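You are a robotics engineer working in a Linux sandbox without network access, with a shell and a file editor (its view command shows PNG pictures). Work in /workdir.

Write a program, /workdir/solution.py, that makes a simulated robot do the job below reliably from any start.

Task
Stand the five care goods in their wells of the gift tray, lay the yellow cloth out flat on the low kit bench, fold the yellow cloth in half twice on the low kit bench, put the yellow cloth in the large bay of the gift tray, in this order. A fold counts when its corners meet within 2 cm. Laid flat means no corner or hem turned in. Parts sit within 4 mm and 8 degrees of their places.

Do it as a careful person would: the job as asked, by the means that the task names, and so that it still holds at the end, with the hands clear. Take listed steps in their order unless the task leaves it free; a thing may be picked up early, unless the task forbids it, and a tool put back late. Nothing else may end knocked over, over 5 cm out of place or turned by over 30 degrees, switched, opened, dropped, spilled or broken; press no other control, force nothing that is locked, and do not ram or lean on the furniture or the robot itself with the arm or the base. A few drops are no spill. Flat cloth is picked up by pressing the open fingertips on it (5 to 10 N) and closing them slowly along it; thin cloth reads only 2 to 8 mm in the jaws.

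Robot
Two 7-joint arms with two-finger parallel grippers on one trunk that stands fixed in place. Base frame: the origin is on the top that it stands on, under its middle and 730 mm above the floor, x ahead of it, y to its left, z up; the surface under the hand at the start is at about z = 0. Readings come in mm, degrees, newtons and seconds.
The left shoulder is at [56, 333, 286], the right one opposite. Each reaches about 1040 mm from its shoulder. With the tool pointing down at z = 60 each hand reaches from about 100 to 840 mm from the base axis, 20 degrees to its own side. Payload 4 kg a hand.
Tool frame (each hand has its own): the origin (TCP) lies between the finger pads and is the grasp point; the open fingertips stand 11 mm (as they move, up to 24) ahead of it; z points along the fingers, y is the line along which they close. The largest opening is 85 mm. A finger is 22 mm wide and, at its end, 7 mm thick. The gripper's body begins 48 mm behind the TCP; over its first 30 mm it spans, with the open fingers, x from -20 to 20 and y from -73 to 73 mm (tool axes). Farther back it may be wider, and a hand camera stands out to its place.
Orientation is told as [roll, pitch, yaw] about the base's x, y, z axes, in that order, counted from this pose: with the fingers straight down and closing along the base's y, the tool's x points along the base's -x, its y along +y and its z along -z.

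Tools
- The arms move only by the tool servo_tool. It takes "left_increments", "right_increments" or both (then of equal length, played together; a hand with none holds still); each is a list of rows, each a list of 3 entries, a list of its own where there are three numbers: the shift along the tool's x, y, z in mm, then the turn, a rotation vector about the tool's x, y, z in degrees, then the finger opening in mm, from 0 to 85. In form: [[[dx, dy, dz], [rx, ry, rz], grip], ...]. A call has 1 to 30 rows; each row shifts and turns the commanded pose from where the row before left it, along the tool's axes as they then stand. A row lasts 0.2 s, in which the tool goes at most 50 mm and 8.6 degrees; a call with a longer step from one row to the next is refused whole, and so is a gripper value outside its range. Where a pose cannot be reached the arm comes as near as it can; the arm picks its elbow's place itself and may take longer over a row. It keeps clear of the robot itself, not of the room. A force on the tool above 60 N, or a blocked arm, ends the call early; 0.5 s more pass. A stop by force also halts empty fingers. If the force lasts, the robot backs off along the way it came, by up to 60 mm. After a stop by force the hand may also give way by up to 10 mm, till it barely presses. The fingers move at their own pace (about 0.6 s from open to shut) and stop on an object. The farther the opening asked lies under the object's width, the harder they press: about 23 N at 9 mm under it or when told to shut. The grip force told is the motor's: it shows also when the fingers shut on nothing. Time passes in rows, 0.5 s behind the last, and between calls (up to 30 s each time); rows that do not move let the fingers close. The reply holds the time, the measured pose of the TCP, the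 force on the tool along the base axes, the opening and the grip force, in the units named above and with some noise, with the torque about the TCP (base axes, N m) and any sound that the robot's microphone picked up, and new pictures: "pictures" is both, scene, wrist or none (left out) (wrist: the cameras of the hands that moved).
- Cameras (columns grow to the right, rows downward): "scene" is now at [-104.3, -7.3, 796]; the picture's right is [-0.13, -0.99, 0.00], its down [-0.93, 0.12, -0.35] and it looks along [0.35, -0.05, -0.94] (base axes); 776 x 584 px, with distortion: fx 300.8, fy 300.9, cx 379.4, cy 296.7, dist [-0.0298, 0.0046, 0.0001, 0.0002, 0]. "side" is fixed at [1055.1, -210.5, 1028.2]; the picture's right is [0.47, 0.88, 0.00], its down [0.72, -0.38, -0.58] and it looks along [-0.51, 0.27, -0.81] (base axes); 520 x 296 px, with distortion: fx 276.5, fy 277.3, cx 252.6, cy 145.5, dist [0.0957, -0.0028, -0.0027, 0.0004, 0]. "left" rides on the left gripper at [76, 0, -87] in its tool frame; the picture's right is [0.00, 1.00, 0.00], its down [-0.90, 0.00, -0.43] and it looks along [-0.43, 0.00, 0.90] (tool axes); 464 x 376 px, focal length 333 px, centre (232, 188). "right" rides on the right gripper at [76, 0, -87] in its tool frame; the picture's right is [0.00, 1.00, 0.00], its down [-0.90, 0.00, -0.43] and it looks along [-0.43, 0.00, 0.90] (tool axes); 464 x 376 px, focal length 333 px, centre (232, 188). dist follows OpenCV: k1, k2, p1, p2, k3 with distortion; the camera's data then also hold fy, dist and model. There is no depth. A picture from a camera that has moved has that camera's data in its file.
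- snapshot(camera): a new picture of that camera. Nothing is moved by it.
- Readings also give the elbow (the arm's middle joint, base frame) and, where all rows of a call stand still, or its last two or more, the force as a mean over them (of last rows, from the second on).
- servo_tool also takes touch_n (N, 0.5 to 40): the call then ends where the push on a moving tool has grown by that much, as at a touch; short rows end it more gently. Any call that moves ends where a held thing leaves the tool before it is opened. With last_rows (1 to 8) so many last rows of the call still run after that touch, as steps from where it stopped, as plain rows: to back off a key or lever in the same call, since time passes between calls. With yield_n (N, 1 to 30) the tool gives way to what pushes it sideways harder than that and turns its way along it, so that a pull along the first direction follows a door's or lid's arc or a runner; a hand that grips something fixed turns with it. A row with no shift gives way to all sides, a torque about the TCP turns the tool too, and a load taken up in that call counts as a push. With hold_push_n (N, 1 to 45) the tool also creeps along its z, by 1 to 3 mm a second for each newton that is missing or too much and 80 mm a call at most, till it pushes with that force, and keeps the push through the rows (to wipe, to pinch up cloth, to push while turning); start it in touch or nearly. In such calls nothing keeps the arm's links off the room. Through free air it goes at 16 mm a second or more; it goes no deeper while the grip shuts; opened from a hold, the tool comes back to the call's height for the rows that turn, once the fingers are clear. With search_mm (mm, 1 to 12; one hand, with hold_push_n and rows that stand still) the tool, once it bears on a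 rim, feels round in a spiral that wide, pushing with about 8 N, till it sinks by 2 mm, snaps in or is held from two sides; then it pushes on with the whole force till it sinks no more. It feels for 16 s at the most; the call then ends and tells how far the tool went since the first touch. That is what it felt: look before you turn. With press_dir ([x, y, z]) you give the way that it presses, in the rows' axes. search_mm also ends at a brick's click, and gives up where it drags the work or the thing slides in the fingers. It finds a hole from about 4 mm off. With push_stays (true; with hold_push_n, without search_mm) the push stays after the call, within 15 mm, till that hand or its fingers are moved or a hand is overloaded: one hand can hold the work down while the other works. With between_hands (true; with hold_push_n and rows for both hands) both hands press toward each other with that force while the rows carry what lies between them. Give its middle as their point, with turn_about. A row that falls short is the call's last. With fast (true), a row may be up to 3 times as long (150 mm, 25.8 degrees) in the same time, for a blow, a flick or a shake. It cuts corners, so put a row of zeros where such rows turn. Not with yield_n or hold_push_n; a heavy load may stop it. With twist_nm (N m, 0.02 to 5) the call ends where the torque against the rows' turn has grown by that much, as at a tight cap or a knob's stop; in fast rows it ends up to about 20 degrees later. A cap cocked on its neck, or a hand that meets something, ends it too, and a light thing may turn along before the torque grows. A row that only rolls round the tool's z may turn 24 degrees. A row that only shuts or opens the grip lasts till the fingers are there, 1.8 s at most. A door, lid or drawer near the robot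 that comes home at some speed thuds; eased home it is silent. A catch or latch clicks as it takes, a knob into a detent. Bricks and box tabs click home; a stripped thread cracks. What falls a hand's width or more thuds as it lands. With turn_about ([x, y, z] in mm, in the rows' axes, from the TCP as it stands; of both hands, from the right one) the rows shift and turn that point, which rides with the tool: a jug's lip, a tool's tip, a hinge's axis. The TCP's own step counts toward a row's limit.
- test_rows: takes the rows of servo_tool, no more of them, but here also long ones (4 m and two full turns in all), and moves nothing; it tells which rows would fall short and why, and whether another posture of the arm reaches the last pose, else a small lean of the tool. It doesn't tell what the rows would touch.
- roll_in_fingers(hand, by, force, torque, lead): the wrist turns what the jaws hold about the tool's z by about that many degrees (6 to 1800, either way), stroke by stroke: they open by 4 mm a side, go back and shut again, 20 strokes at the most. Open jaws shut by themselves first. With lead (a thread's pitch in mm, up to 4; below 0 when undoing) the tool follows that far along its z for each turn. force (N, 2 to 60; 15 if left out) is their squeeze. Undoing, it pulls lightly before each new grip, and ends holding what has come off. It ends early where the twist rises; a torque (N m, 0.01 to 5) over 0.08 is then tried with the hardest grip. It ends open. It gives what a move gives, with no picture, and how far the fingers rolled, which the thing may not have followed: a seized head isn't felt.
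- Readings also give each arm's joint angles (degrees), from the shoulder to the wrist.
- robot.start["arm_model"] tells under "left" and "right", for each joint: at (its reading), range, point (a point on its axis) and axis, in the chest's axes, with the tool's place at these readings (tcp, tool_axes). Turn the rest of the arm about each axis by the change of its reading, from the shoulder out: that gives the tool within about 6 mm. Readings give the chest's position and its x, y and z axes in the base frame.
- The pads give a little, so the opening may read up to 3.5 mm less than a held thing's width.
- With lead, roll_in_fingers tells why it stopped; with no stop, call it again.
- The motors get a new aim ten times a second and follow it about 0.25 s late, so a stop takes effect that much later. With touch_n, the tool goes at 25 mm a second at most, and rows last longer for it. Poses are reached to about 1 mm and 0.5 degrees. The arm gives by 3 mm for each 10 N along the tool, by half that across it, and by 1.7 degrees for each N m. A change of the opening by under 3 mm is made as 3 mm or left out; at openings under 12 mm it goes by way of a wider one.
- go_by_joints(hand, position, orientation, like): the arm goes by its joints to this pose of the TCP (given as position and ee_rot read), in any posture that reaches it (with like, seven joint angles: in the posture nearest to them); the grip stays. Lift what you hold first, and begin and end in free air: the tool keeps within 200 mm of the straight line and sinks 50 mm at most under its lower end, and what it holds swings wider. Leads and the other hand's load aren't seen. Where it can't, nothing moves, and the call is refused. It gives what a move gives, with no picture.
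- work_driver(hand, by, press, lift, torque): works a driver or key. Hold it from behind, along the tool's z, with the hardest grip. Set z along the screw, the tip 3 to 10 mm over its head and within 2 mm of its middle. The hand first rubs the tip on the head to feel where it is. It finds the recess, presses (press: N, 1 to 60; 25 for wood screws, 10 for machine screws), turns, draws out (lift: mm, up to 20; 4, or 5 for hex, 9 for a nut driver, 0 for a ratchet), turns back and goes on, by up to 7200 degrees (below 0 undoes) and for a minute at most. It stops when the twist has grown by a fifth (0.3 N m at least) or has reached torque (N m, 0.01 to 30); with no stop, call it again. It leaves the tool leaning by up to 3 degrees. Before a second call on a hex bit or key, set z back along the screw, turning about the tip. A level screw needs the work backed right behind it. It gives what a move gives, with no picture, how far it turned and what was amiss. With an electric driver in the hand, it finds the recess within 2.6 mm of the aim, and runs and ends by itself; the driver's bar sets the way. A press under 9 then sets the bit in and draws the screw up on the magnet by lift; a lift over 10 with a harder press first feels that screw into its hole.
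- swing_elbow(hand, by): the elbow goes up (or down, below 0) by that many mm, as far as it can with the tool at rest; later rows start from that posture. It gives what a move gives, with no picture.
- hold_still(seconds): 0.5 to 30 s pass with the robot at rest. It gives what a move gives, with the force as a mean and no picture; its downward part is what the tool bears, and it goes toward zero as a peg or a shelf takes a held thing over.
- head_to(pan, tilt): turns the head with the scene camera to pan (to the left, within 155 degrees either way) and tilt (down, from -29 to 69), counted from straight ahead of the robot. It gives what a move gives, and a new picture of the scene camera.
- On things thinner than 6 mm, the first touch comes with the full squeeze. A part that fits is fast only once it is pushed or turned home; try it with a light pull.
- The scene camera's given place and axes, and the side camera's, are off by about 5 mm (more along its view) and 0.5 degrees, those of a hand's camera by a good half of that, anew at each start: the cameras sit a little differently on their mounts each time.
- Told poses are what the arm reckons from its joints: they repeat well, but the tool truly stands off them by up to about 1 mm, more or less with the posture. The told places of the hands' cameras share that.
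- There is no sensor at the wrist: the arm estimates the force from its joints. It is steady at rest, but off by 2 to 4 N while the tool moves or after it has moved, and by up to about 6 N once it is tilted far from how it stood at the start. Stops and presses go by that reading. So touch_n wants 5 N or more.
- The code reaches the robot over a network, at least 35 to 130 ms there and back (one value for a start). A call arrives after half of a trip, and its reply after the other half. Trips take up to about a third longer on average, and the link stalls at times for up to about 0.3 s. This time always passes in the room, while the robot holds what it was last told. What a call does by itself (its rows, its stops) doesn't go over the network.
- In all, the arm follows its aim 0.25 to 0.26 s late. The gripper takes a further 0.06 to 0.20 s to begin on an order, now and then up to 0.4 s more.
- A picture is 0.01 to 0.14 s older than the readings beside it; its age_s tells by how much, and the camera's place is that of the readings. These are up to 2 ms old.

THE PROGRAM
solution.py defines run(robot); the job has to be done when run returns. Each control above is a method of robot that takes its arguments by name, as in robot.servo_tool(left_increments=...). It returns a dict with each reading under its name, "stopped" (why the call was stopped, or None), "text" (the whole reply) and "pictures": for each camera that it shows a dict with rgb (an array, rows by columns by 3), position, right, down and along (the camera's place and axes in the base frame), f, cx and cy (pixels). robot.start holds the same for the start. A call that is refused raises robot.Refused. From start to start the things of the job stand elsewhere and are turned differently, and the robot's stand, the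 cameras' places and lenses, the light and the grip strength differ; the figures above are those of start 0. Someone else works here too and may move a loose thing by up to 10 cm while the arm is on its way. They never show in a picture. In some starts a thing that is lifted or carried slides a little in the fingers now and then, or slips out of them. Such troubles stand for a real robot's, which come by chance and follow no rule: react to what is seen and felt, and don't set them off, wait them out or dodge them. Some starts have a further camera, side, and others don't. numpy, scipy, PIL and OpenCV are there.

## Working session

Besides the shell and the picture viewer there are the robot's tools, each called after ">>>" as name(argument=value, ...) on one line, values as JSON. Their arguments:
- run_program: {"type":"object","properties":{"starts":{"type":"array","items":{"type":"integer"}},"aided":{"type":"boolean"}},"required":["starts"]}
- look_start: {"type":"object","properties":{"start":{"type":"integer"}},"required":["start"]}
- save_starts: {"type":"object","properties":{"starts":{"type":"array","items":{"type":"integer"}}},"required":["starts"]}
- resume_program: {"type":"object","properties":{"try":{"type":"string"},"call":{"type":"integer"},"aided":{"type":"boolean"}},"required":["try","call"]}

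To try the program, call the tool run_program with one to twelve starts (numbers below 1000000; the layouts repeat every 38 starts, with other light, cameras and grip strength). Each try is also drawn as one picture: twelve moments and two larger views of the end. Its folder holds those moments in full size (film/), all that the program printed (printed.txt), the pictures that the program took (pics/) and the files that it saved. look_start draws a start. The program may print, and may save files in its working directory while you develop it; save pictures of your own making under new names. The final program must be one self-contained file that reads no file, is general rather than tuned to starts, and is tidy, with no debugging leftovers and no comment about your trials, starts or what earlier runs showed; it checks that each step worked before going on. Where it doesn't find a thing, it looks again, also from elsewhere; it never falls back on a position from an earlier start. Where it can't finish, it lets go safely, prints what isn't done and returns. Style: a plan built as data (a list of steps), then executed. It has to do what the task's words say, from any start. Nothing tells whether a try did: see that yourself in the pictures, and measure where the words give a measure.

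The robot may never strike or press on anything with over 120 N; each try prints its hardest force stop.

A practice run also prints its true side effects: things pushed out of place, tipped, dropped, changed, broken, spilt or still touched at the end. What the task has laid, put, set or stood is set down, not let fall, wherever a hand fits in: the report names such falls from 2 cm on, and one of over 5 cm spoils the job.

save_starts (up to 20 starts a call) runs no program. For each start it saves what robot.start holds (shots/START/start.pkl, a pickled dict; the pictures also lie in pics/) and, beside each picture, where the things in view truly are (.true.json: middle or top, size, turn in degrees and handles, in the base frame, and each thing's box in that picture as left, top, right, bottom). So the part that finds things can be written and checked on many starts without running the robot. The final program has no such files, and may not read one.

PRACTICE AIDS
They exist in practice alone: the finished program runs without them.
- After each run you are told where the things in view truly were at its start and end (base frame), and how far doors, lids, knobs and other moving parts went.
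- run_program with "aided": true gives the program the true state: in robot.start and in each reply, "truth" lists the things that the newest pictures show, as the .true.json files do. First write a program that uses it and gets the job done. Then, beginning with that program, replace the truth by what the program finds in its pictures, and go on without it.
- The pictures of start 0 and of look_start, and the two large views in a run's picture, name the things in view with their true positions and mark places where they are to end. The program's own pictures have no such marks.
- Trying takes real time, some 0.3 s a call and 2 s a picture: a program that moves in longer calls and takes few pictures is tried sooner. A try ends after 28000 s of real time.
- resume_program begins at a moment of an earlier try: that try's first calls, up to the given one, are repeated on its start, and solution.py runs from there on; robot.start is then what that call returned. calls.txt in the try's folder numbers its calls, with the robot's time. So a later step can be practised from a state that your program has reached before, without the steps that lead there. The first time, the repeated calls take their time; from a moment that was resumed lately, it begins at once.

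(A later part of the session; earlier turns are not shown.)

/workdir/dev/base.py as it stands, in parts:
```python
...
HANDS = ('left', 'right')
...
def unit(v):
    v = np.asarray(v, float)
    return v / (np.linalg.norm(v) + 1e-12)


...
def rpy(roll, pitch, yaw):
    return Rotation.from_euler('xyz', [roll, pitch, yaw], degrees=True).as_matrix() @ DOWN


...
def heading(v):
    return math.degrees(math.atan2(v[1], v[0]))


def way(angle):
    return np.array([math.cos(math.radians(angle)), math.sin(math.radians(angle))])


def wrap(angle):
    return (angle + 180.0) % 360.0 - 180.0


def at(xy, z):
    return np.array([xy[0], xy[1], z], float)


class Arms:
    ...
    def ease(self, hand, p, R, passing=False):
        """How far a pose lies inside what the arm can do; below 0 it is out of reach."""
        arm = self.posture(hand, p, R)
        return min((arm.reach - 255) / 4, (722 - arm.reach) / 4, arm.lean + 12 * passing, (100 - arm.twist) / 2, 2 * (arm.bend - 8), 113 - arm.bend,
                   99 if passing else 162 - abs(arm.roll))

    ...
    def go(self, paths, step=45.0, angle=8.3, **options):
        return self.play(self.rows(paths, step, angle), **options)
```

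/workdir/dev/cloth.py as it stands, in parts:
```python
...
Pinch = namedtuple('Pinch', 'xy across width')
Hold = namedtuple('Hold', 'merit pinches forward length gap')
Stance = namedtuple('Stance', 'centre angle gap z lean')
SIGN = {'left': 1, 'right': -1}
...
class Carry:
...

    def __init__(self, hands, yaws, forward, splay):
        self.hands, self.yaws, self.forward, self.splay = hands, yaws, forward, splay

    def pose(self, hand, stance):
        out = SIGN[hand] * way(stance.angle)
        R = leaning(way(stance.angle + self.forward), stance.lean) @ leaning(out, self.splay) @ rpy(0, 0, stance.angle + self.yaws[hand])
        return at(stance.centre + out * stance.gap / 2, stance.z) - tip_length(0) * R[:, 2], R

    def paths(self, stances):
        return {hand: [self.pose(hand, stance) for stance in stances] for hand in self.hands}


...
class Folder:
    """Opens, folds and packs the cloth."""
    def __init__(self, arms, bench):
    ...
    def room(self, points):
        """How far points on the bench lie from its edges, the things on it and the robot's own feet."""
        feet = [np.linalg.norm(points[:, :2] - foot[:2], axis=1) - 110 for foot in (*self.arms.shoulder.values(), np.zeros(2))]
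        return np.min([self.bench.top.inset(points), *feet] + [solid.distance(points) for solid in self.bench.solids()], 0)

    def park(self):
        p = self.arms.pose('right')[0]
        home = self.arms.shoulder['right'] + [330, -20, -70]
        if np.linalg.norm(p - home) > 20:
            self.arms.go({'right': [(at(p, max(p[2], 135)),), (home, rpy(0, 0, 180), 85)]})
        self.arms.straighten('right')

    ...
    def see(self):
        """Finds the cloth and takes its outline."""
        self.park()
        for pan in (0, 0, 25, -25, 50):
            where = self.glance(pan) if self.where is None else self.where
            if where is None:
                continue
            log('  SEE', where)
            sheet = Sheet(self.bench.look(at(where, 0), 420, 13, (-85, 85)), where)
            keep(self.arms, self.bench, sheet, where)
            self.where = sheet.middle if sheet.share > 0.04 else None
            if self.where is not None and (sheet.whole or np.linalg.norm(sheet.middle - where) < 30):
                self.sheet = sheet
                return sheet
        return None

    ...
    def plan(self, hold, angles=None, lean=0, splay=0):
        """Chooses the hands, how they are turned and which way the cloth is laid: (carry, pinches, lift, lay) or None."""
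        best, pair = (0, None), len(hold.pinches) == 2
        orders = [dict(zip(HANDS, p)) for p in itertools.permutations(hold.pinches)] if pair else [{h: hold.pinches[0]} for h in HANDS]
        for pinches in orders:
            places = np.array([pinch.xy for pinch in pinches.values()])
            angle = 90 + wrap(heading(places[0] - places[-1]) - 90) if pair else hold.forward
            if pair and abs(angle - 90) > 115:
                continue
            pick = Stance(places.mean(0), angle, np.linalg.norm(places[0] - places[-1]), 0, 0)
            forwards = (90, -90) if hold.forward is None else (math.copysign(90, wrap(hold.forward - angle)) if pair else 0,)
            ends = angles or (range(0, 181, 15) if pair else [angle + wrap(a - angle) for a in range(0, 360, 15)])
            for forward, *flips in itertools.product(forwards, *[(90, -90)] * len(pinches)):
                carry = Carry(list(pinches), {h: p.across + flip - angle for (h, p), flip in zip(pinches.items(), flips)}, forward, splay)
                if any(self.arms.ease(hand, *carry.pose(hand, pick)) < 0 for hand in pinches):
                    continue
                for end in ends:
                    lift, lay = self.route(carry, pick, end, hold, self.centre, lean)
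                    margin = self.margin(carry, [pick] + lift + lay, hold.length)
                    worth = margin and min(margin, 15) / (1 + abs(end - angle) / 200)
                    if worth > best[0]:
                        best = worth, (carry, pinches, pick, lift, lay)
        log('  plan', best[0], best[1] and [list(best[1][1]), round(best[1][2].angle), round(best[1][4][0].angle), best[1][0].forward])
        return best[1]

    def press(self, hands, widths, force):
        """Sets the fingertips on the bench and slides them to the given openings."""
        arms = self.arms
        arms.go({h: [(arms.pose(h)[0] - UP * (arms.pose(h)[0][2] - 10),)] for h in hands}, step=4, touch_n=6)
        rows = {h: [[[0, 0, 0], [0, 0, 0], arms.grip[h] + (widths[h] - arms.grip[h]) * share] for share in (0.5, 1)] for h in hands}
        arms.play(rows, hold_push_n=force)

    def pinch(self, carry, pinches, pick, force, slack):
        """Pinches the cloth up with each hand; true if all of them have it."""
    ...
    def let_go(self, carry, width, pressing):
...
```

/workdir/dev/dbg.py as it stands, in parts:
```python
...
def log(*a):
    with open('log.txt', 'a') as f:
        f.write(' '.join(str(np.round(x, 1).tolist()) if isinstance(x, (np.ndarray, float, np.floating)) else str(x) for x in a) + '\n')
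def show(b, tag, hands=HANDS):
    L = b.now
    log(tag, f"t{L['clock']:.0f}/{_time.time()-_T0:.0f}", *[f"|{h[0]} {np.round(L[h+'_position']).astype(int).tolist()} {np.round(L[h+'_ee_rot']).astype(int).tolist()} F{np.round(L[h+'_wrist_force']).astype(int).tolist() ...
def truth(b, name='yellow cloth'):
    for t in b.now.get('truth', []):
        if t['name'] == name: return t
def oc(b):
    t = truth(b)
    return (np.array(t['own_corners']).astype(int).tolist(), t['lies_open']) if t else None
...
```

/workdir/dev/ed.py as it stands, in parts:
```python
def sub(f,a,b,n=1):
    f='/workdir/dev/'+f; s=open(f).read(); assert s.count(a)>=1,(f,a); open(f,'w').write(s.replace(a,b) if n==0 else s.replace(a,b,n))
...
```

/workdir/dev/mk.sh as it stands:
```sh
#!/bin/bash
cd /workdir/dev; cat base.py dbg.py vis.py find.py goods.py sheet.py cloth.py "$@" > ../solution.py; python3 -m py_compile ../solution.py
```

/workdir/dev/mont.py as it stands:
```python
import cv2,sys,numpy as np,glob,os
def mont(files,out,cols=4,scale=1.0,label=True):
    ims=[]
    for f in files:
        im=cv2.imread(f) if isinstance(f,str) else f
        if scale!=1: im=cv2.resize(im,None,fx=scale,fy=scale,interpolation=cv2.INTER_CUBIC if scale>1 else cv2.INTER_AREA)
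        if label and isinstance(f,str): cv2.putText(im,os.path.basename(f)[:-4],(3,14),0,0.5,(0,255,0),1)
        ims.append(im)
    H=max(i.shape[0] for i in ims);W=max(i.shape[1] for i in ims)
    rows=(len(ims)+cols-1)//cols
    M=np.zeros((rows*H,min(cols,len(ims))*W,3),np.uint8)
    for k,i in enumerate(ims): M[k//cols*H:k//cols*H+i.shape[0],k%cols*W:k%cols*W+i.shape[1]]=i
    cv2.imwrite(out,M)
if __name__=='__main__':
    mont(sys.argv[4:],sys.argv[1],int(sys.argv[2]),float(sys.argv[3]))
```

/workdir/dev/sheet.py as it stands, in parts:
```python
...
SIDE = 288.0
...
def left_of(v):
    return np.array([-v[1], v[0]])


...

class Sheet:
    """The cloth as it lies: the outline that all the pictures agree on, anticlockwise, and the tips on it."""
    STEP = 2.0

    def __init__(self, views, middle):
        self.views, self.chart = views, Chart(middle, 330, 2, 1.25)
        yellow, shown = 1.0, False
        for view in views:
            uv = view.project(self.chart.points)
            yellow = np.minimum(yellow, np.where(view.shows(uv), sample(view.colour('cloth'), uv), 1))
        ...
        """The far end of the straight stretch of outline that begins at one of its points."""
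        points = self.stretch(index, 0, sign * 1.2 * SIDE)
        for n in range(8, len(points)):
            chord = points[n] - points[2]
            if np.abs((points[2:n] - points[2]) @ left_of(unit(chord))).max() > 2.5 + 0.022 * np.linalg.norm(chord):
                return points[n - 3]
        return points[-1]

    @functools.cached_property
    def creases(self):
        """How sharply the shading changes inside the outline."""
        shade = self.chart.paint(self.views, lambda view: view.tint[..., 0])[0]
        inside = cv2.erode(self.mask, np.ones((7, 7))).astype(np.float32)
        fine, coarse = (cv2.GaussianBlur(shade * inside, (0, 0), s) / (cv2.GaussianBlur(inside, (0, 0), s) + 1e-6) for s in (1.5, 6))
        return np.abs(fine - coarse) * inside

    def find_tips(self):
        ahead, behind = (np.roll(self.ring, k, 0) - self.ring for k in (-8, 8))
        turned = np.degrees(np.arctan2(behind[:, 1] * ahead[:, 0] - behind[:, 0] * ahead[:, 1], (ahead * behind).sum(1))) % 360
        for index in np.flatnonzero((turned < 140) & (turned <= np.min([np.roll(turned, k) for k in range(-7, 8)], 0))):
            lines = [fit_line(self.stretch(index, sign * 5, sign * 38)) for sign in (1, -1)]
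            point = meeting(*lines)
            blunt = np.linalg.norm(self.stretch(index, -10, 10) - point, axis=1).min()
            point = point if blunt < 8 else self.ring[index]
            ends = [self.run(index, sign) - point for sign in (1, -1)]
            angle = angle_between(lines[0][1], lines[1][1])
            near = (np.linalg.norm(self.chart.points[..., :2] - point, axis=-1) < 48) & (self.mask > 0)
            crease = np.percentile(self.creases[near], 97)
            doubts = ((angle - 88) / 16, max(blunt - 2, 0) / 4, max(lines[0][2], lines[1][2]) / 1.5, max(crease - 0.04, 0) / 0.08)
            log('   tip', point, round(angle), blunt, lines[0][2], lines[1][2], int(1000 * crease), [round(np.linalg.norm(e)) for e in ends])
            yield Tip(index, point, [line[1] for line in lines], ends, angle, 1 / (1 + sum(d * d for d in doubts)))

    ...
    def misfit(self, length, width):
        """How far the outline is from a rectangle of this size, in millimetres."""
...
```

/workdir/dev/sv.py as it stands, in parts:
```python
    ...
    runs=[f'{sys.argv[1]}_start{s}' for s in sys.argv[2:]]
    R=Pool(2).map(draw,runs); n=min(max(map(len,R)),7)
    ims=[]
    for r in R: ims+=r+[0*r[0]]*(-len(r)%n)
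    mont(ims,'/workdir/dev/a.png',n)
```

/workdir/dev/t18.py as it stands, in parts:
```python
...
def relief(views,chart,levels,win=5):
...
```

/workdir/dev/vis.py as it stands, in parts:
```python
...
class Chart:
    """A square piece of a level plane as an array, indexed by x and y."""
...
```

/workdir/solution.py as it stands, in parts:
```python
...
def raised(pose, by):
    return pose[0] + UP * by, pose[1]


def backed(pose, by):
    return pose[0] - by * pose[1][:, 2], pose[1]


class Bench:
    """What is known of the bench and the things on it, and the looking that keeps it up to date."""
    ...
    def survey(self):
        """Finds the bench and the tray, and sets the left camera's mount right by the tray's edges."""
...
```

View /workdir/dev/a.png

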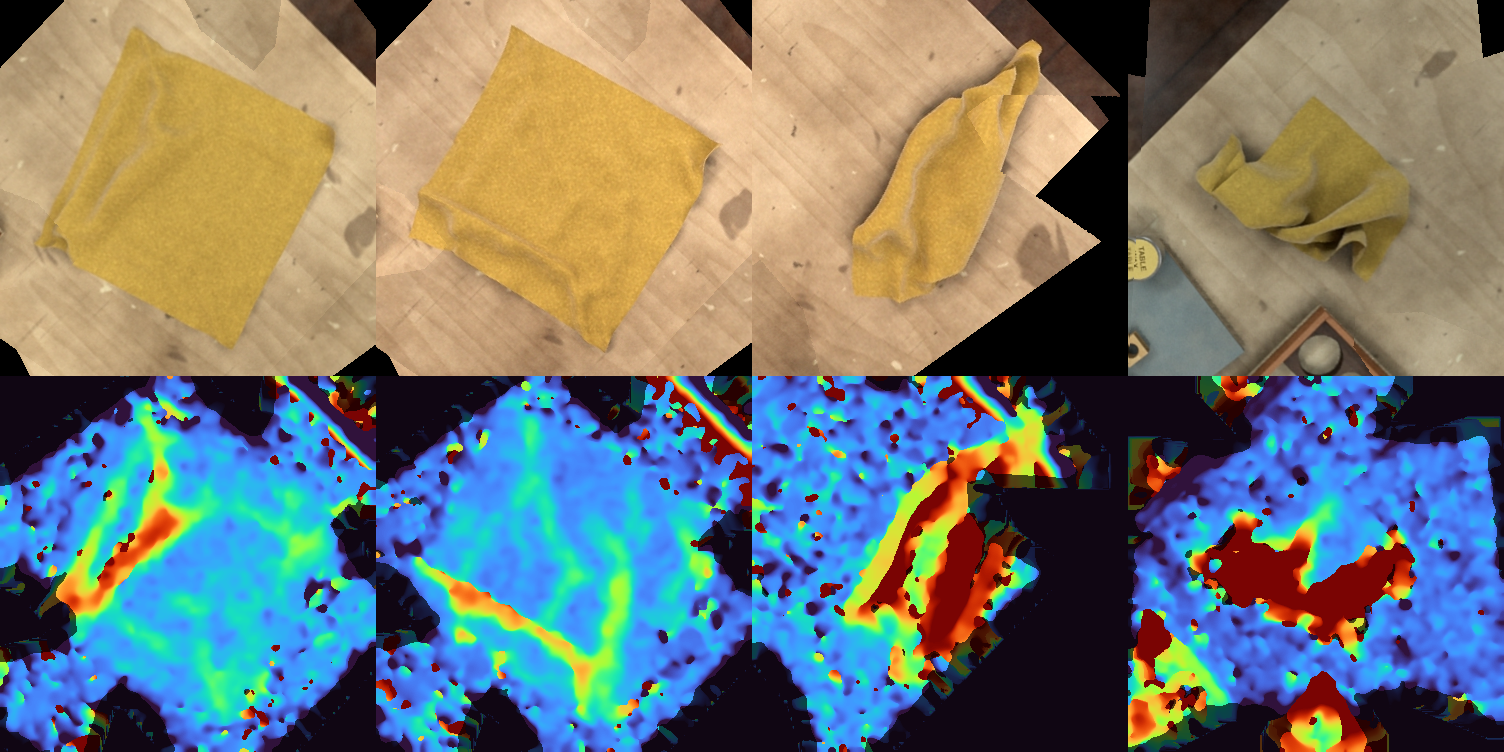

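```bash
cd /workdir
cd dev; cat ed.py; cp cloth.py cloth_old.py; cp sheet.py sheet_old.py
python3 - <<'E'
from ed import *
sub('sheet.py','''class Sheet:
''','''def relief(views, chart, levels):
    """For each point of the chart, the height at which the grain in the pictures agrees best."""
    grains, scores = [], []
    for view in views:
        grain = np.log(view.rgb[..., :2].sum(-1) + 8)
        grain = cv2.GaussianBlur(grain, (0, 0), 0.8) - cv2.GaussianBlur(grain, (0, 0), 3)
        grains.append(grain / np.sqrt(cv2.GaussianBlur(grain * grain, (0, 0), 3) + 0.004 ** 2) * view.clear)
    for z in levels:
        laid = []
        for view, grain in zip(views, grains):
            lens = np.column_stack([np.diag([*view.focal, 0])[:, :2], [*view.centre, 1]])
            plane = np.column_stack([[0, chart.step, 0], [chart.step, 0, 0], at(chart.origin, z) - view.eye])
            laid.append(cv2.warpPerspective(grain, lens @ view.axes @ plane, chart.points.shape[:2], flags=cv2.INTER_LINEAR | cv2.WARP_INVERSE_MAP))
        own = sum(grain * grain for grain in laid)
        scores.append(cv2.GaussianBlur(sum(laid) ** 2 - own, (0, 0), 3.5) / (cv2.GaussianBlur(own, (0, 0), 3.5) + 0.05))
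    scores = np.array(scores)
    best = scores[1:-1].argmax(0) + 1
    a, b, c = (np.take_along_axis(scores, (best + k)[None], 0)[0] for k in (-1, 0, 1))
    return np.interp(best + np.clip(0.5 * (a - c) / np.minimum(a - 2 * b + c, -1e-6), -1, 1), np.arange(len(levels)), levels)


class Sheet:
''')
sub('sheet.py','''    def find_tips(self):''','''    @functools.cached_property
    def height(self):
        return relief(self.views, self.chart, np.arange(-4, 52, 1.5))

    def heights(self, xy, radius):
        """The cloth's heights round a point."""
        near = (np.linalg.norm(self.chart.points[..., :2] - xy, axis=-1) < radius) & (self.mask > 0)
        return self.height[near] if near.any() else np.zeros(1)

    def find_tips(self):''')
sub('sheet.py',"int(1000 * crease), [","int(1000 * crease), np.percentile(self.heights(point, 45), (50, 90)), [")
sub('cloth.py',"home = self.arms.shoulder['right'] + [330, -20, -70]","home = self.arms.shoulder['right'] + [260, -260, -70]")
sub('cloth.py',"(home, rpy(0, 0, 180), 85)","(home, rpy(0, 0, 150), 85)")
sub('cloth.py',"420, 13, (-85, 85))","420, 15, (-115, 0, 115))")
sub('cloth.py',"Stance = namedtuple('Stance', 'centre angle gap z lean')","Stance = namedtuple('Stance', 'centre angle gap z lean twist', defaults=(0,))")
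sub('cloth.py',"""    def __init__(self, hands, yaws, forward, splay):
        self.hands, self.yaws, self.forward, self.splay = hands, yaws, forward, splay
""","""    def __init__(self, hands, yaws, forward, splay, twists=None):
        self.hands, self.yaws, self.forward, self.splay = hands, yaws, forward, splay
        self.twists = twists or dict.fromkeys(hands, 0)
""")
sub('cloth.py',"rpy(0, 0, stance.angle + self.yaws[hand])","rpy(0, 0, stance.angle + self.yaws[hand] + stance.twist * self.twists[hand])")
sub('cloth.py',"np.linalg.norm(places[0] - places[-1]), 0, 0)\n","np.linalg.norm(places[0] - places[-1]), 0, 0, 1)\n            twists = {h: wrap(p.across - angle - 180 * (h == 'left')) * hold.untwist for h, p in pinches.items()}\n")
sub('cloth.py',"{h: p.across + flip - angle for (h, p), flip in zip(pinches.items(), flips)}, forward, splay)","{h: p.across + flip - angle - twists[h] for (h, p), flip in zip(pinches.items(), flips)}, forward, splay, twists)")
sub('cloth.py',"'merit pinches forward length gap')","'merit pinches forward length gap untwist', defaults=(0,))")
E
cat > x6.py <<'E'
import os
def hem_pinch(tip, side, width=44, inset=13):
    along, inward = tip.sides[side], tip.sides[1 - side]
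    inward = left_of(along) * np.sign(left_of(along) @ inward)
    return Pinch(tip.point + (width / 2 + 9) * along + inset * inward, heading(along), width)
def true_tips(f, sheet):
    C = np.array(truth(f.arms)['own_corners'])
    out = {}
    for k, c in enumerate(C):
        near = [t for t in sheet.tips if np.linalg.norm(t.point - c[:2]) < 14]
        if near: out[k] = near[0]
    log(' true', {k: round(t.worth, 2) for k, t in out.items()})
    return out, C
def tow_path(f, start, end):
    grid = Chart((start + end) / 2, 200, 0, 20).points.reshape(-1, 3)
    def worth(via):
        line = np.vstack([np.linspace(at(start, 0), via, 8)[3:], np.linspace(via, at(end, 0), 8)[:6]])
        return np.minimum(f.room(line), 170).mean() - 0.5 * (np.linalg.norm(via[:2] - start) + np.linalg.norm(via[:2] - end))
    return max(grid, key=worth)[:2]
def tow(f, sheet, tip, pinch):
    arms = f.arms
    inward = unit(tip.sides[0] + tip.sides[1])
    xy = tip.point + (30 if pinch else 27) * inward
    end = f.centre + 165 * unit(f.centre - sheet.middle)
    via = tow_path(f, xy, end)
    first = heading(-inward); final = first + wrap(heading(end - via) - first)
    def poses(flip, z): return [(at(p, z), rpy(0, 0, a + flip)) for p, a in ((xy, first), (via, final), (end, final))]
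    flip = max((0, 180), key=lambda flip: min(arms.ease('left', *p) for p in poses(flip, 25)))
    log('TOW', 'pinch' if pinch else 'press', xy, via, end, first, final)
    p, R = poses(flip, 25)[0]; here = arms.pose('left')[0]
    width = 44 if pinch else 22
    arms.go({'left': [(at(here, max(here[2], 135)),), (at(p, 110), R, width), (at(p, 45),), (None,)]})
    if pinch:
        f.press(['left'], {'left': 0}, 8)
        arms.go({'left': poses(flip, 38)}, step=18, angle=6)
        show(arms, ' towed', ['left'])
        f.press(['left'], {'left': 46}, 5)
    else:
        arms.go({'left': [(at(p, 10),)]}, step=4, touch_n=6)
        arms.go({'left': poses(flip, arms.pose('left')[0][2])[1:]}, step=15, angle=6, hold_push_n=7)
        show(arms, ' towed', ['left'])
    arms.go({'left': [raised(arms.pose('left'), 15), raised(arms.pose('left'), 90)]}, step=25)
    f.where = f.centre
def hang(f, hold, spread):
    arms, plan = f.arms, f.plan(hold)
    if not plan: return None
    carry, pinches, pick, lift, lay = plan
    if not f.pinch(carry, pinches, pick, 8, 0 if pick.gap < hold.gap - 30 else 20):
        show(arms, '  MISSED'); f.let_go(carry, 46, True); return False
    lift = [s._replace(gap=max(min(s.gap, hold.gap - 25), 165)) for s in lift]
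    arms.go(carry.paths(lift), step=30); show(arms, '  up')
    arms.go(carry.paths([lift[-1]._replace(gap=hold.gap + 25)]), step=2.5, touch_n=5)
    gap = np.linalg.norm(arms.pose('left')[0] - arms.pose('right')[0])
    show(arms, f'  taut {pick.gap:.0f} {hold.gap:.0f} {gap:.0f}')
    lay = [s._replace(gap=gap - 5) for s in lay]
    for _ in range(3):
        if not arms.go(carry.paths(lay[:1] * 3 + lay[1:]), step=28): break
    show(arms, '  laid')
    arms.go({h: [(at(arms.pose(h)[0], 10),)] for h in HANDS}, step=4, touch_n=6)
    out = {h: at(SIGN[h] * way(lay[-1].angle), 0) for h in HANDS}; fw = at(way(lay[-1].angle + carry.forward), 0)
    arms.go({h: [(arms.pose(h)[0] + out[h] * w * spread + fw * w * 0.15, None, w) for w in (14, 22, 30, 38, 46)] + [(None,)] for h in HANDS}, hold_push_n=6)
    show(arms, '  opened')
    arms.go({h: [backed(arms.pose(h), 15), backed(arms.pose(h), 80)] for h in HANDS}, step=25)
    f.where = f.centre
    return True
def run(robot):
    arms = Arms(robot); bench = Bench(arms); bench.survey(); f = Folder(arms, bench)
    v = int(abs(robot.start['pictures']['scene']['position'][2]) * 10) % 2
    sheet = f.see(); T, C = true_tips(f, sheet); log('SHEET', round(sheet.share, 2), oc(arms))
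    toward = unit(f.centre - sheet.middle)
    tip = max(T.values() or sheet.tips, key=lambda t: (t.worth + 0.1) * (1.3 + unit(t.point - sheet.middle) @ toward))
    tow(f, sheet, tip, v)
    for r in range(3):
        sheet = f.see(); T, C = true_tips(f, sheet); log('SHEET', round(sheet.share, 2), np.array(sheet.misfit(SIDE, SIDE)), oc(arms))
        if r == 2: break
        pairs = sorted([(T[k], T[(k + 1) % 4]) for k in range(4) if k in T and (k + 1) % 4 in T], key=lambda p: -p[0].worth * p[1].worth)
        for a, b in pairs:
            if (b.index - a.index) % len(sheet.ring) > len(sheet.ring) / 2: a, b = b, a
            pinches = hem_pinch(a, 0), hem_pinch(b, 1)
            log(' HOLD', 1, [np.round(p.xy).tolist() for p in pinches])
            if hang(f, Hold(1, pinches, heading(-left_of(b.point - a.point)), SIDE - 10, SIDE - 2 * 44, 1), 0.5) is not None: break
        else: break
    print(v, oc(arms)[1])
E
./mk.sh x6.py && echo ok
```

```text
def sub(f,a,b,n=1):
    f='/workdir/dev/'+f; s=open(f).read(); assert s.count(a)>=1,(f,a); open(f,'w').write(s.replace(a,b) if n==0 else s.replace(a,b,n))
def between(f,a,b,new):
    f='/workdir/dev/'+f; s=open(f).read(); i=s.index(a); j=s.index(b,i) if b else len(s); open(f,'w').write(s[:i]+new+s[j:])
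ok
```

>>> run_program(starts=[0,3,5,6,14,17,22,30], aided=true)

```text
start 0: the program ran to its end; ended at 200 s after 60 calls; force stops 0; side effects: none; picture: runs/018_start0/film.png
truly, at the start (base frame, mm): tin of table wax middle [458.0, 497.0, 22.0], turned 179.0 degrees; small oil bottle middle [564.0, 493.0, 17.0], turned -140.0 degrees; turned wax dauber middle [375.0, 619.0, 36.0], turned 57.0 degrees; blue filler stick middle [345.0, 651.0, 33.0], turned -49.0 degrees; red rubbing block middle [421.0, 690.0, 24.0], turned -90.0 degrees; yellow cloth middle [648.0, 372.0, 18.0], its own corners [[719.0, 419.0, 1.0], [616.0, 445.0, 1.0], [555.0, 298.0, 1.0], [738.0, 358.0, 5.0]], 29% lying open; low kit bench top [304.0, 92.0, 0.0], turned -135.0 degrees; large bay of the gift tray top [297.0, 396.0, 6.0], turned -135.0 degrees; care goods board middle [426.0, 592.0, 10.0], turned -136.0 degrees; gift tray middle [322.0, 371.0, 13.0], turned -135.0 degrees
truly, at the end (base frame, mm): tin of table wax middle [458.0, 497.0, 22.0], turned 179.0 degrees; small oil bottle middle [564.0, 493.0, 17.0], turned -140.0 degrees; turned wax dauber middle [375.0, 619.0, 36.0], turned 57.0 degrees; red rubbing block middle [421.0, 690.0, 24.0], turned -90.0 degrees; yellow cloth middle [387.0, -41.0, 2.0], its own corners [[578.0, 20.0, 1.0], [334.0, 154.0, 1.0], [189.0, -99.0, 1.0], [438.0, -233.0, 11.0]], 97% lying open; low kit bench top [304.0, 92.0, 0.0], turned -135.0 degrees; large bay of the gift tray top [297.0, 396.0, 6.0], turned -135.0 degrees; rough oak board middle [42.0, -651.0, 61.0], turned 45.0 degrees
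0 0.97

start 3: the program ran to its end; ended at 81 s after 25 calls; force stops 0; side effects: none; picture: runs/018_start3/film.png
truly, at the start (base frame, mm): tin of table wax middle [402.0, 505.0, 22.0], turned 16.0 degrees; small oil bottle middle [583.0, 576.0, 42.0], turned -30.0 degrees; turned wax dauber middle [328.0, 576.0, 36.0], turned -167.0 degrees; blue filler stick middle [521.0, 589.0, 33.0], turned -27.0 degrees; red rubbing block middle [477.0, 638.0, 24.0], turned -1.0 degrees; yellow cloth middle [650.0, 428.0, 19.0], its own corners [[725.0, 500.0, 1.0], [608.0, 488.0, 1.0], [572.0, 379.0, 13.0], [763.0, 394.0, 3.0]], 29% lying open; low kit bench top [304.0, 92.0, 0.0], turned -135.0 degrees; large bay of the gift tray top [297.0, 396.0, 6.0], turned -135.0 degrees; care goods board middle [435.0, 583.0, 10.0], turned -135.0 degrees; gift tray middle [322.0, 371.0, 13.0], turned -135.0 degrees
truly, at the end (base frame, mm): tin of table wax middle [402.0, 505.0, 22.0], turned 16.0 degrees; small oil bottle middle [583.0, 576.0, 42.0], turned -30.0 degrees; turned wax dauber middle [328.0, 576.0, 36.0], turned -167.0 degrees; blue filler stick middle [521.0, 589.0, 33.0], turned -27.0 degrees; red rubbing block middle [477.0, 638.0, 24.0], turned -1.0 degrees; yellow cloth middle [410.0, -56.0, 8.0], its own corners [[544.0, -64.0, 1.0], [492.0, 99.0, 2.0], [363.0, 54.0, 7.0], [306.0, -213.0, 5.0]], 58% lying open; low kit bench top [304.0, 92.0, 0.0], turned -135.0 degrees; large bay of the gift tray top [297.0, 396.0, 6.0], turned -135.0 degrees; rough oak board middle [42.0, -651.0, 61.0], turned 45.0 degrees
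1 0.58

start 5: the program ran to its end; ended at 194 s after 62 calls; force stops 0; side effects: none; picture: runs/018_start5/film.png
truly, at the start (base frame, mm): tin of table wax middle [481.0, 463.0, 19.0], turned 117.0 degrees; small oil bottle middle [463.0, 719.0, 42.0], turned 158.0 degrees; turned wax dauber middle [472.0, 581.0, 36.0], turned 100.0 degrees; blue filler stick middle [370.0, 538.0, 33.0], turned 68.0 degrees; red rubbing block middle [509.0, 655.0, 15.0], turned -136.0 degrees; yellow cloth middle [671.0, 348.0, 14.0], its own corners [[759.0, 429.0, 1.0], [618.0, 421.0, 1.0], [557.0, 255.0, 2.0], [739.0, 310.0, 1.0]], 37% lying open; low kit bench top [304.0, 92.0, 0.0], turned -135.0 degrees; large bay of the gift tray top [297.0, 396.0, 6.0], turned -135.0 degrees; care goods board middle [436.0, 576.0, 10.0], turned -133.0 degrees; gift tray middle [322.0, 371.0, 13.0], turned -135.0 degrees
truly, at the end (base frame, mm): tin of table wax middle [481.0, 463.0, 19.0], turned 117.0 degrees; small oil bottle middle [463.0, 719.0, 42.0], turned 158.0 degrees; turned wax dauber middle [472.0, 581.0, 36.0], turned 100.0 degrees; blue filler stick middle [370.0, 538.0, 33.0], turned 68.0 degrees; red rubbing block middle [509.0, 655.0, 15.0], turned -136.0 degrees; yellow cloth middle [391.0, -30.0, 1.0], its own corners [[239.0, -163.0, 12.0], [523.0, -183.0, 2.0], [542.0, 108.0, 11.0], [252.0, 123.0, 4.0]], 98% lying open; low kit bench top [304.0, 92.0, 0.0], turned -135.0 degrees; large bay of the gift tray top [297.0, 396.0, 6.0], turned -135.0 degrees; rough oak board middle [42.0, -651.0, 61.0], turned 45.0 degrees
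1 0.98

start 6: the program ran to its end; ended at 77 s after 22 calls; force stops 0; side effects: none; picture: runs/018_start6/film.png
truly, at the start (base frame, mm): tin of table wax middle [399.0, 472.0, 22.0], turned -136.0 degrees; small oil bottle middle [473.0, 539.0, 51.0], turned -136.0 degrees; turned wax dauber middle [436.0, 624.0, 36.0], turned -24.0 degrees; blue filler stick middle [337.0, 490.0, 33.0], turned -134.0 degrees; red rubbing block middle [335.0, 650.0, 22.0], turned 24.0 degrees; yellow cloth middle [636.0, 311.0, 16.0], its own corners [[719.0, 371.0, 5.0], [583.0, 370.0, 1.0], [580.0, 312.0, 31.0], [718.0, 260.0, 5.0]], 22% lying open; low kit bench top [269.0, 57.0, 0.0], turned -135.0 degrees; large bay of the gift tray top [262.0, 361.0, 6.0], turned -135.0 degrees; care goods board middle [390.0, 551.0, 10.0], turned -136.0 degrees; gift tray middle [286.0, 336.0, 13.0], turned -135.0 degrees
truly, at the end (base frame, mm): tin of table wax middle [399.0, 472.0, 22.0], turned -136.0 degrees; small oil bottle middle [473.0, 539.0, 51.0], turned -136.0 degrees; turned wax dauber middle [436.0, 624.0, 36.0], turned -24.0 degrees; blue filler stick middle [337.0, 490.0, 33.0], turned -134.0 degrees; red rubbing block middle [335.0, 650.0, 22.0], turned 24.0 degrees; yellow cloth middle [343.0, -142.0, 10.0], its own corners [[271.0, -84.0, 27.0], [289.0, -200.0, 1.0], [345.0, -192.0, 25.0], [348.0, -36.0, 5.0]], 24% lying open; low kit bench top [269.0, 57.0, 0.0], turned -135.0 degrees; large bay of the gift tray top [262.0, 361.0, 6.0], turned -135.0 degrees; rough oak board middle [7.0, -686.0, 61.0], turned 45.0 degrees
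1 0.24

start 14: the program ran to its end; ended at 205 s after 66 calls; force stops 0; side effects: none; picture: runs/018_start14/film.png
truly, at the start (base frame, mm): tin of table wax middle [557.0, 553.0, 22.0], turned -173.0 degrees; small oil bottle middle [480.0, 637.0, 51.0], turned 32.0 degrees; turned wax dauber middle [366.0, 563.0, 36.0], turned 142.0 degrees; blue filler stick middle [399.0, 597.0, 33.0], turned 3.0 degrees; red rubbing block middle [434.0, 700.0, 21.0], turned -158.0 degrees; yellow cloth middle [623.0, 375.0, 15.0], its own corners [[701.0, 450.0, 3.0], [584.0, 419.0, 1.0], [522.0, 288.0, 1.0], [747.0, 353.0, 3.0]], 35% lying open; low kit bench top [304.0, 92.0, 0.0], turned -135.0 degrees; large bay of the gift tray top [297.0, 396.0, 6.0], turned -135.0 degrees; care goods board middle [448.0, 566.0, 10.0], turned -142.0 degrees; gift tray middle [322.0, 371.0, 13.0], turned -135.0 degrees
truly, at the end (base frame, mm): tin of table wax middle [557.0, 553.0, 22.0], turned -173.0 degrees; small oil bottle middle [480.0, 637.0, 51.0], turned 32.0 degrees; turned wax dauber middle [366.0, 563.0, 36.0], turned 142.0 degrees; blue filler stick middle [399.0, 597.0, 33.0], turned 3.0 degrees; red rubbing block middle [434.0, 700.0, 21.0], turned -158.0 degrees; yellow cloth middle [395.0, -20.0, 2.0], its own corners [[595.0, 37.0, 4.0], [337.0, 175.0, 1.0], [196.0, -82.0, 1.0], [456.0, -197.0, 17.0]], 96% lying open; low kit bench top [304.0, 92.0, 0.0], turned -135.0 degrees; large bay of the gift tray top [297.0, 396.0, 6.0], turned -135.0 degrees; rough oak board middle [42.0, -651.0, 61.0], turned 45.0 degrees
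1 0.96

start 17: the program ran to its end; ended at 201 s after 64 calls; force stops 0; side effects: none; picture: runs/018_start17/film.png
truly, at the start (base frame, mm): tin of table wax middle [409.0, 514.0, 22.0], turned 29.0 degrees; small oil bottle middle [583.0, 581.0, 42.0], turned 27.0 degrees; turned wax dauber middle [505.0, 413.0, 14.0], turned 48.0 degrees; blue filler stick middle [464.0, 598.0, 33.0], turned -136.0 degrees; red rubbing block middle [542.0, 646.0, 13.0], turned 23.0 degrees; yellow cloth middle [634.0, 384.0, 16.0], its own corners [[715.0, 446.0, 1.0], [596.0, 433.0, 1.0], [519.0, 257.0, 1.0], [715.0, 322.0, 2.0]], 37% lying open; low kit bench top [304.0, 92.0, 0.0], turned -135.0 degrees; large bay of the gift tray top [297.0, 396.0, 6.0], turned -135.0 degrees; gift tray middle [322.0, 371.0, 13.0], turned -135.0 degrees; care goods board middle [437.0, 578.0, 10.0], turned -136.0 degrees
truly, at the end (base frame, mm): tin of table wax middle [409.0, 514.0, 22.0], turned 29.0 degrees; small oil bottle middle [583.0, 581.0, 42.0], turned 27.0 degrees; turned wax dauber middle [505.0, 413.0, 14.0], turned 48.0 degrees; blue filler stick middle [464.0, 598.0, 33.0], turned -136.0 degrees; red rubbing block middle [542.0, 646.0, 13.0], turned 23.0 degrees; yellow cloth middle [407.0, -30.0, 1.0], its own corners [[349.0, 166.0, 1.0], [223.0, -94.0, 2.0], [475.0, -228.0, 6.0], [590.0, 40.0, 1.0]], 96% lying open; low kit bench top [304.0, 92.0, 0.0], turned -135.0 degrees; large bay of the gift tray top [297.0, 396.0, 6.0], turned -135.0 degrees; rough oak board middle [42.0, -651.0, 61.0], turned 45.0 degrees
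1 0.96

start 22: the program ran to its end; ended at 207 s after 63 calls; force stops 0; side effects: none; picture: runs/018_start22/film.png
truly, at the start (base frame, mm): tin of table wax middle [482.0, 480.0, 19.0], turned 155.0 degrees; small oil bottle middle [604.0, 614.0, 17.0], turned -63.0 degrees; turned wax dauber middle [430.0, 684.0, 36.0], turned -168.0 degrees; blue filler stick middle [478.0, 585.0, 33.0], turned -44.0 degrees; red rubbing block middle [384.0, 508.0, 21.0], turned 57.0 degrees; yellow cloth middle [647.0, 413.0, 16.0], its own corners [[700.0, 495.0, 1.0], [602.0, 433.0, 1.0], [579.0, 312.0, 1.0], [767.0, 420.0, 2.0]], 32% lying open; low kit bench top [304.0, 92.0, 0.0], turned -135.0 degrees; large bay of the gift tray top [297.0, 396.0, 6.0], turned -135.0 degrees; care goods board middle [447.0, 589.0, 10.0], turned -150.0 degrees; gift tray middle [322.0, 371.0, 13.0], turned -135.0 degrees
truly, at the end (base frame, mm): tin of table wax middle [482.0, 480.0, 19.0], turned 155.0 degrees; small oil bottle middle [604.0, 614.0, 17.0], turned -63.0 degrees; turned wax dauber middle [430.0, 684.0, 36.0], turned -168.0 degrees; blue filler stick middle [478.0, 585.0, 33.0], turned -44.0 degrees; red rubbing block middle [384.0, 508.0, 21.0], turned 57.0 degrees; yellow cloth middle [389.0, -36.0, 1.0], its own corners [[582.0, 25.0, 1.0], [342.0, 159.0, 1.0], [188.0, -90.0, 1.0], [443.0, -228.0, 1.0]], 96% lying open; low kit bench top [304.0, 92.0, 0.0], turned -135.0 degrees; large bay of the gift tray top [297.0, 396.0, 6.0], turned -135.0 degrees; rough oak board middle [42.0, -651.0, 61.0], turned 45.0 degrees
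0 0.96

start 30: the program ran to its end; ended at 72 s after 19 calls; force stops 0; side effects: none; picture: runs/018_start30/film.png
truly, at the start (base frame, mm): tin of table wax middle [452.0, 464.0, 22.0], turned 153.0 degrees; small oil bottle middle [571.0, 590.0, 42.0], turned -30.0 degrees; turned wax dauber middle [392.0, 604.0, 36.0], turned -70.0 degrees; blue filler stick middle [494.0, 670.0, 24.0], turned 117.0 degrees; red rubbing block middle [296.0, 617.0, 13.0], turned -17.0 degrees; yellow cloth middle [667.0, 394.0, 18.0], its own corners [[714.0, 469.0, 1.0], [629.0, 400.0, 1.0], [611.0, 295.0, 1.0], [769.0, 431.0, 3.0]], 31% lying open; low kit bench top [304.0, 92.0, 0.0], turned -135.0 degrees; large bay of the gift tray top [297.0, 396.0, 6.0], turned -135.0 degrees; care goods board middle [435.0, 570.0, 10.0], turned -134.0 degrees; gift tray middle [322.0, 371.0, 13.0], turned -135.0 degrees
truly, at the end (base frame, mm): tin of table wax middle [452.0, 464.0, 22.0], turned 153.0 degrees; small oil bottle middle [571.0, 590.0, 42.0], turned -30.0 degrees; turned wax dauber middle [392.0, 604.0, 36.0], turned -70.0 degrees; blue filler stick middle [494.0, 670.0, 24.0], turned 117.0 degrees; red rubbing block middle [296.0, 617.0, 13.0], turned -17.0 degrees; yellow cloth middle [305.0, -158.0, 14.0], its own corners [[286.0, -39.0, 1.0], [254.0, -135.0, 1.0], [412.0, -259.0, 1.0], [307.0, -182.0, 7.0]], 29% lying open; low kit bench top [304.0, 92.0, 0.0], turned -135.0 degrees; large bay of the gift tray top [297.0, 396.0, 6.0], turned -135.0 degrees; rough oak board middle [42.0, -651.0, 61.0], turned 45.0 degrees
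0 0.29
```

```bash
cd /workdir/dev; export OMP_NUM_THREADS=1 OPENBLAS_NUM_THREADS=1; python3 - <<'E'
from ed import *
sub('sv.py',"    R=Pool(2).map(draw,runs); n=min(max(map(len,R)),7)\n    ims=[]\n    for r in R: ims+=r+[0*r[0]]*(-len(r)%n)\n    mont(ims,'/workdir/dev/a.png',n)","    R=Pool(2).map(draw,runs)\n    mont([i for r in R for i in r],'/workdir/dev/a.png',7)")
E
python3 sv.py 018 0 5 14 17 22 3 6 30; for s in 0 3 5 6 14 17 22 30; do echo == $s; cat ../runs/018_start$s/log.txt | grep -E "TOW|true|towed|SHEET|pinched|taut|MISSED" | sed -E 's/\[0, 0, /[/g; s/t[0-9]+\/[0-9]+ //; s/\(\[\[.*\]\],//; s/F\[[^]]*\]//g; s/ g[0-9]+//g' | cut -c1-110 | tr -s ' ' | paste -s -d';' ; done
```

```text
== 0
 true {1: np.float64(0.12), 2: np.float64(0.05), 3: np.float64(0.63)};SHEET 0.3 0.29);TOW press [711.2, 351.1] [445.6, 1.4] [300.0, -188.3] 16.5 -127.5; towed |l [301, -188, 25] [53] w22.0 ; true {0: np.float64(0.27), 1: np.float64(0.63), 2: np.float64(0.94), 3: np.float64(0.78)};SHEET 0.9 [57.7, 53.8, 50.0] 0.89); pinched |l [273, 50, 25] [5] w2.8 ; pinched |r [291, -178, 25] [-170] w2.0 ; taut 229 200 214 |l [362, 53, 337] [15] w2.4 |r [418, -153, 337] [-165] w2.0 stopped in row 11 (right hand; true {0: np.float64(0.97), 1: np.float64(0.6), 2: np.float64(0.0), 3: np.float64(0.18)};SHEET 0.9 [130.2, 63.8, 50.9] 0.85); pinched |l [486, 61, 25] [15] w3.6 ; pinched |r [506, -147, 25] [159] w4.3 ; taut 213 200 197 |l [305, -1, 336] [60] w2.0 |r [476, -98, 336] [-120] w2.0 stopped in row 7 (right hand):; true {0: np.float64(0.43), 1: np.float64(0.84), 2: np.float64(0.96), 3: np.float64(0.32)};SHEET 1.0 [11.6, 8.6, 5.9] 0.97)
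== 3
 true {0: np.float64(0.0), 1: np.float64(0.06), 3: np.float64(0.54)};SHEET 0.2 0.29);TOW pinch [730.0, 392.1] [383.1, -90.0] [316.3, -172.2] 9.2 -129.1; towed |l [315, -172, 35] [51] w1.6 ; true {1: np.float64(0.69), 3: np.float64(0.83)};SHEET 0.6 [131.9, 77.8, 40.7] 0.58)
== 5
 true {0: np.float64(0.25), 1: np.float64(0.33), 2: np.float64(0.05)};SHEET 0.3 0.37);TOW pinch [643.2, 402.0] [377.3, -80.1] [311.3, -162.2] 138.7 231.2; towed |l [308, -163, 36] [-129] w1.6 ; true {1: np.float64(0.04), 2: np.float64(0.57), 3: np.float64(0.48)};SHEET 0.4 [175.9, 146.9, 40.2] 0.36); pinched |l [307, -18, 25] [95] w2.0 ; pinched |r [494, -85, 25] [-141] w2.4 ; taut 202 200 197 |l [325, 19, 337] [60] w2.0 |r [495, -78, 337] [-120] w2.4 stopped in row 8 (left hand): ; true {0: np.float64(0.73), 2: np.float64(0.2), 3: np.float64(0.84)};SHEET 0.8 [125.2, 53.2, 58.7] 0.82); pinched |l [356, 145, 25] [158] w2.0 ; pinched |r [249, -62, 25] [-1, 0, 148] w3.6 ; taut 235 200 226 |l [410, 83, 337] [180] w2.0 |r [410, -142, 336] [-180] w2.0 ; true {0: np.float64(0.28), 1: np.float64(0.79), 2: np.float64(0.56), 3: np.float64(0.74)};SHEET 1.0 [8.4, 7.0, 7.3] 0.98)
== 6
 true {0: np.float64(0.2), 1: np.float64(0.34), 3: np.float64(0.06)};SHEET 0.2 0.22);TOW pinch [608.5, 350.4] [358.1, -118.1] [307.6, -186.7] 139.2 233.7; towed |l [303, -186, 35] [-127] w1.4 ; true {0: np.float64(0.06), 1: np.float64(0.12), 3: np.float64(0.39)};SHEET 0.2 [184.1, 26.4, 26.0] 0.24)
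== 14
 true {0: np.float64(0.23), 2: np.float64(0.08), 3: np.float64(0.89)};SHEET 0.3 0.35);TOW pinch [716.4, 350.9] [515.3, 84.9] [314.3, -181.0] 4.4 -127.1; towed |l [312, -180, 37] [53] w1.5 ; true {1: np.float64(0.72), 2: np.float64(0.7), 3: np.float64(0.89)};SHEET 1.0 [10.4, 13.6, 8.3] 0.96); pinched |l [268, 41, 25] [1] w2.5 ; pinched |r [304, -182, 25] [-174] w2.5 ; taut 226 200 213 |l [400, 67, 337] [0] w2.5 |r [400, -146, 337] [180] w2.5 stopped in row 11 (left hand): ; true {0: np.float64(0.93), 1: np.float64(0.65), 2: np.float64(0.53), 3: np.float64(0.46)};SHEET 1.0 [17.4, 13.4, 17.3] 0.97); pinched |l [521, 36, 25] [178] w2.1 ; pinched |r [498, -183, 25] [0, 1, 170] w4.8 ; taut 223 200 213 |l [308, 13, 338] [-120] w2.5 |r [493, -92, 337] [-120] w2.1 stopped in row 11 (left hand; true {0: np.float64(0.31), 1: np.float64(0.9), 2: np.float64(0.94), 3: np.float64(0.15)};SHEET 1.0 [23.3, 10.6, 16.8] 0.96)
== 17
 true {0: np.float64(0.0), 2: np.float64(0.96)};SHEET 0.3 0.37);TOW pinch [544.6, 274.8] [330.8, -153.9] [317.1, -182.6] -142.5 -115.6; towed |l [314, -182, 36] [-116] w2.7 ; true {0: np.float64(0.54), 1: np.float64(0.09), 2: np.float64(0.14), 3: np.float64(0.66)};SHEET 0.4 [169.1, 10.2, 53.4] 0.44); pinched |l [492, -67, 25] [146] w2.4 ; pinched |r [318, -182, 25] [120] w9.5 ; taut 212 200 215 |l [493, 14, 337] [120] w2.4 |r [307, -94, 337] [120] w9.5 stopped in row 11 (left hand):; true {0: np.float64(0.89), 1: np.float64(0.69), 2: np.float64(0.85), 3: np.float64(0.93)};SHEET 1.0 [8.3, 4.0, 5.0] 0.96); pinched |l [477, 122, 25] [22] w2.0 ; pinched |r [591, -77, 25] [-146] w2.0 ; taut 230 200 225 |l [303, 16, 337] [60] w2.0 |r [498, -97, 336] [-120] w2.0 ; true {0: np.float64(0.43), 1: np.float64(0.69), 2: np.float64(0.94), 3: np.float64(0.64)};SHEET 1.0 [15.4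, 7.1, 7.4] 0.96)
== 22
 true {3: np.float64(0.84)};SHEET 0.2 0.32);TOW press [739.1, 412.3] [382.0, -89.5] [304.9, -191.3] 19.0 -127.2; towed |l [304, -191, 26] [53] w22.2 ; true {1: np.float64(0.71), 2: np.float64(0.93), 3: np.float64(0.9)};SHEET 0.9 [106.2, 67.3, 50.7] 0.84); pinched |l [278, 50, 26] [4] w2.7 ; pinched |r [294, -179, 25] [-168] w3.1 ; taut 231 200 222 |l [361, 57, 336] [15] w2.0 |r [419, -158, 337] [-165] w3.5 ; true {0: np.float64(0.92), 1: np.float64(0.71), 2: np.float64(0.83)};SHEET 1.0 [11.9, 13.5, 10.0] 0.96); pinched |l [488, 76, 26] [18] w2.7 ; pinched |r [536, -143, 25] [-169] w2.3 ; taut 225 200 225 |l [293, 7, 337] [60] w2.0 |r [487, -107, 336] [-120] w2.3 ; true {0: np.float64(0.85), 1: np.float64(0.54), 2: np.float64(0.94), 3: np.float64(0.14)};SHEET 1.0 [18.9, 16.2, 12.0] 0.96)
== 30
 true {3: np.float64(0.37)};SHEET 0.1 0.31);TOW press [753.1, 410.2] [516.6, 80.9] [320.1, -168.3] 48.9 -128.3; towed |l [321, -168, 25] [-128] w21.5 ; true {0: np.float64(0.93), 2: np.float64(0.91), 3: np.float64(0.02)};SHEET 0.2 [4411.2, 4158.2, 50.0] 0.29)
```

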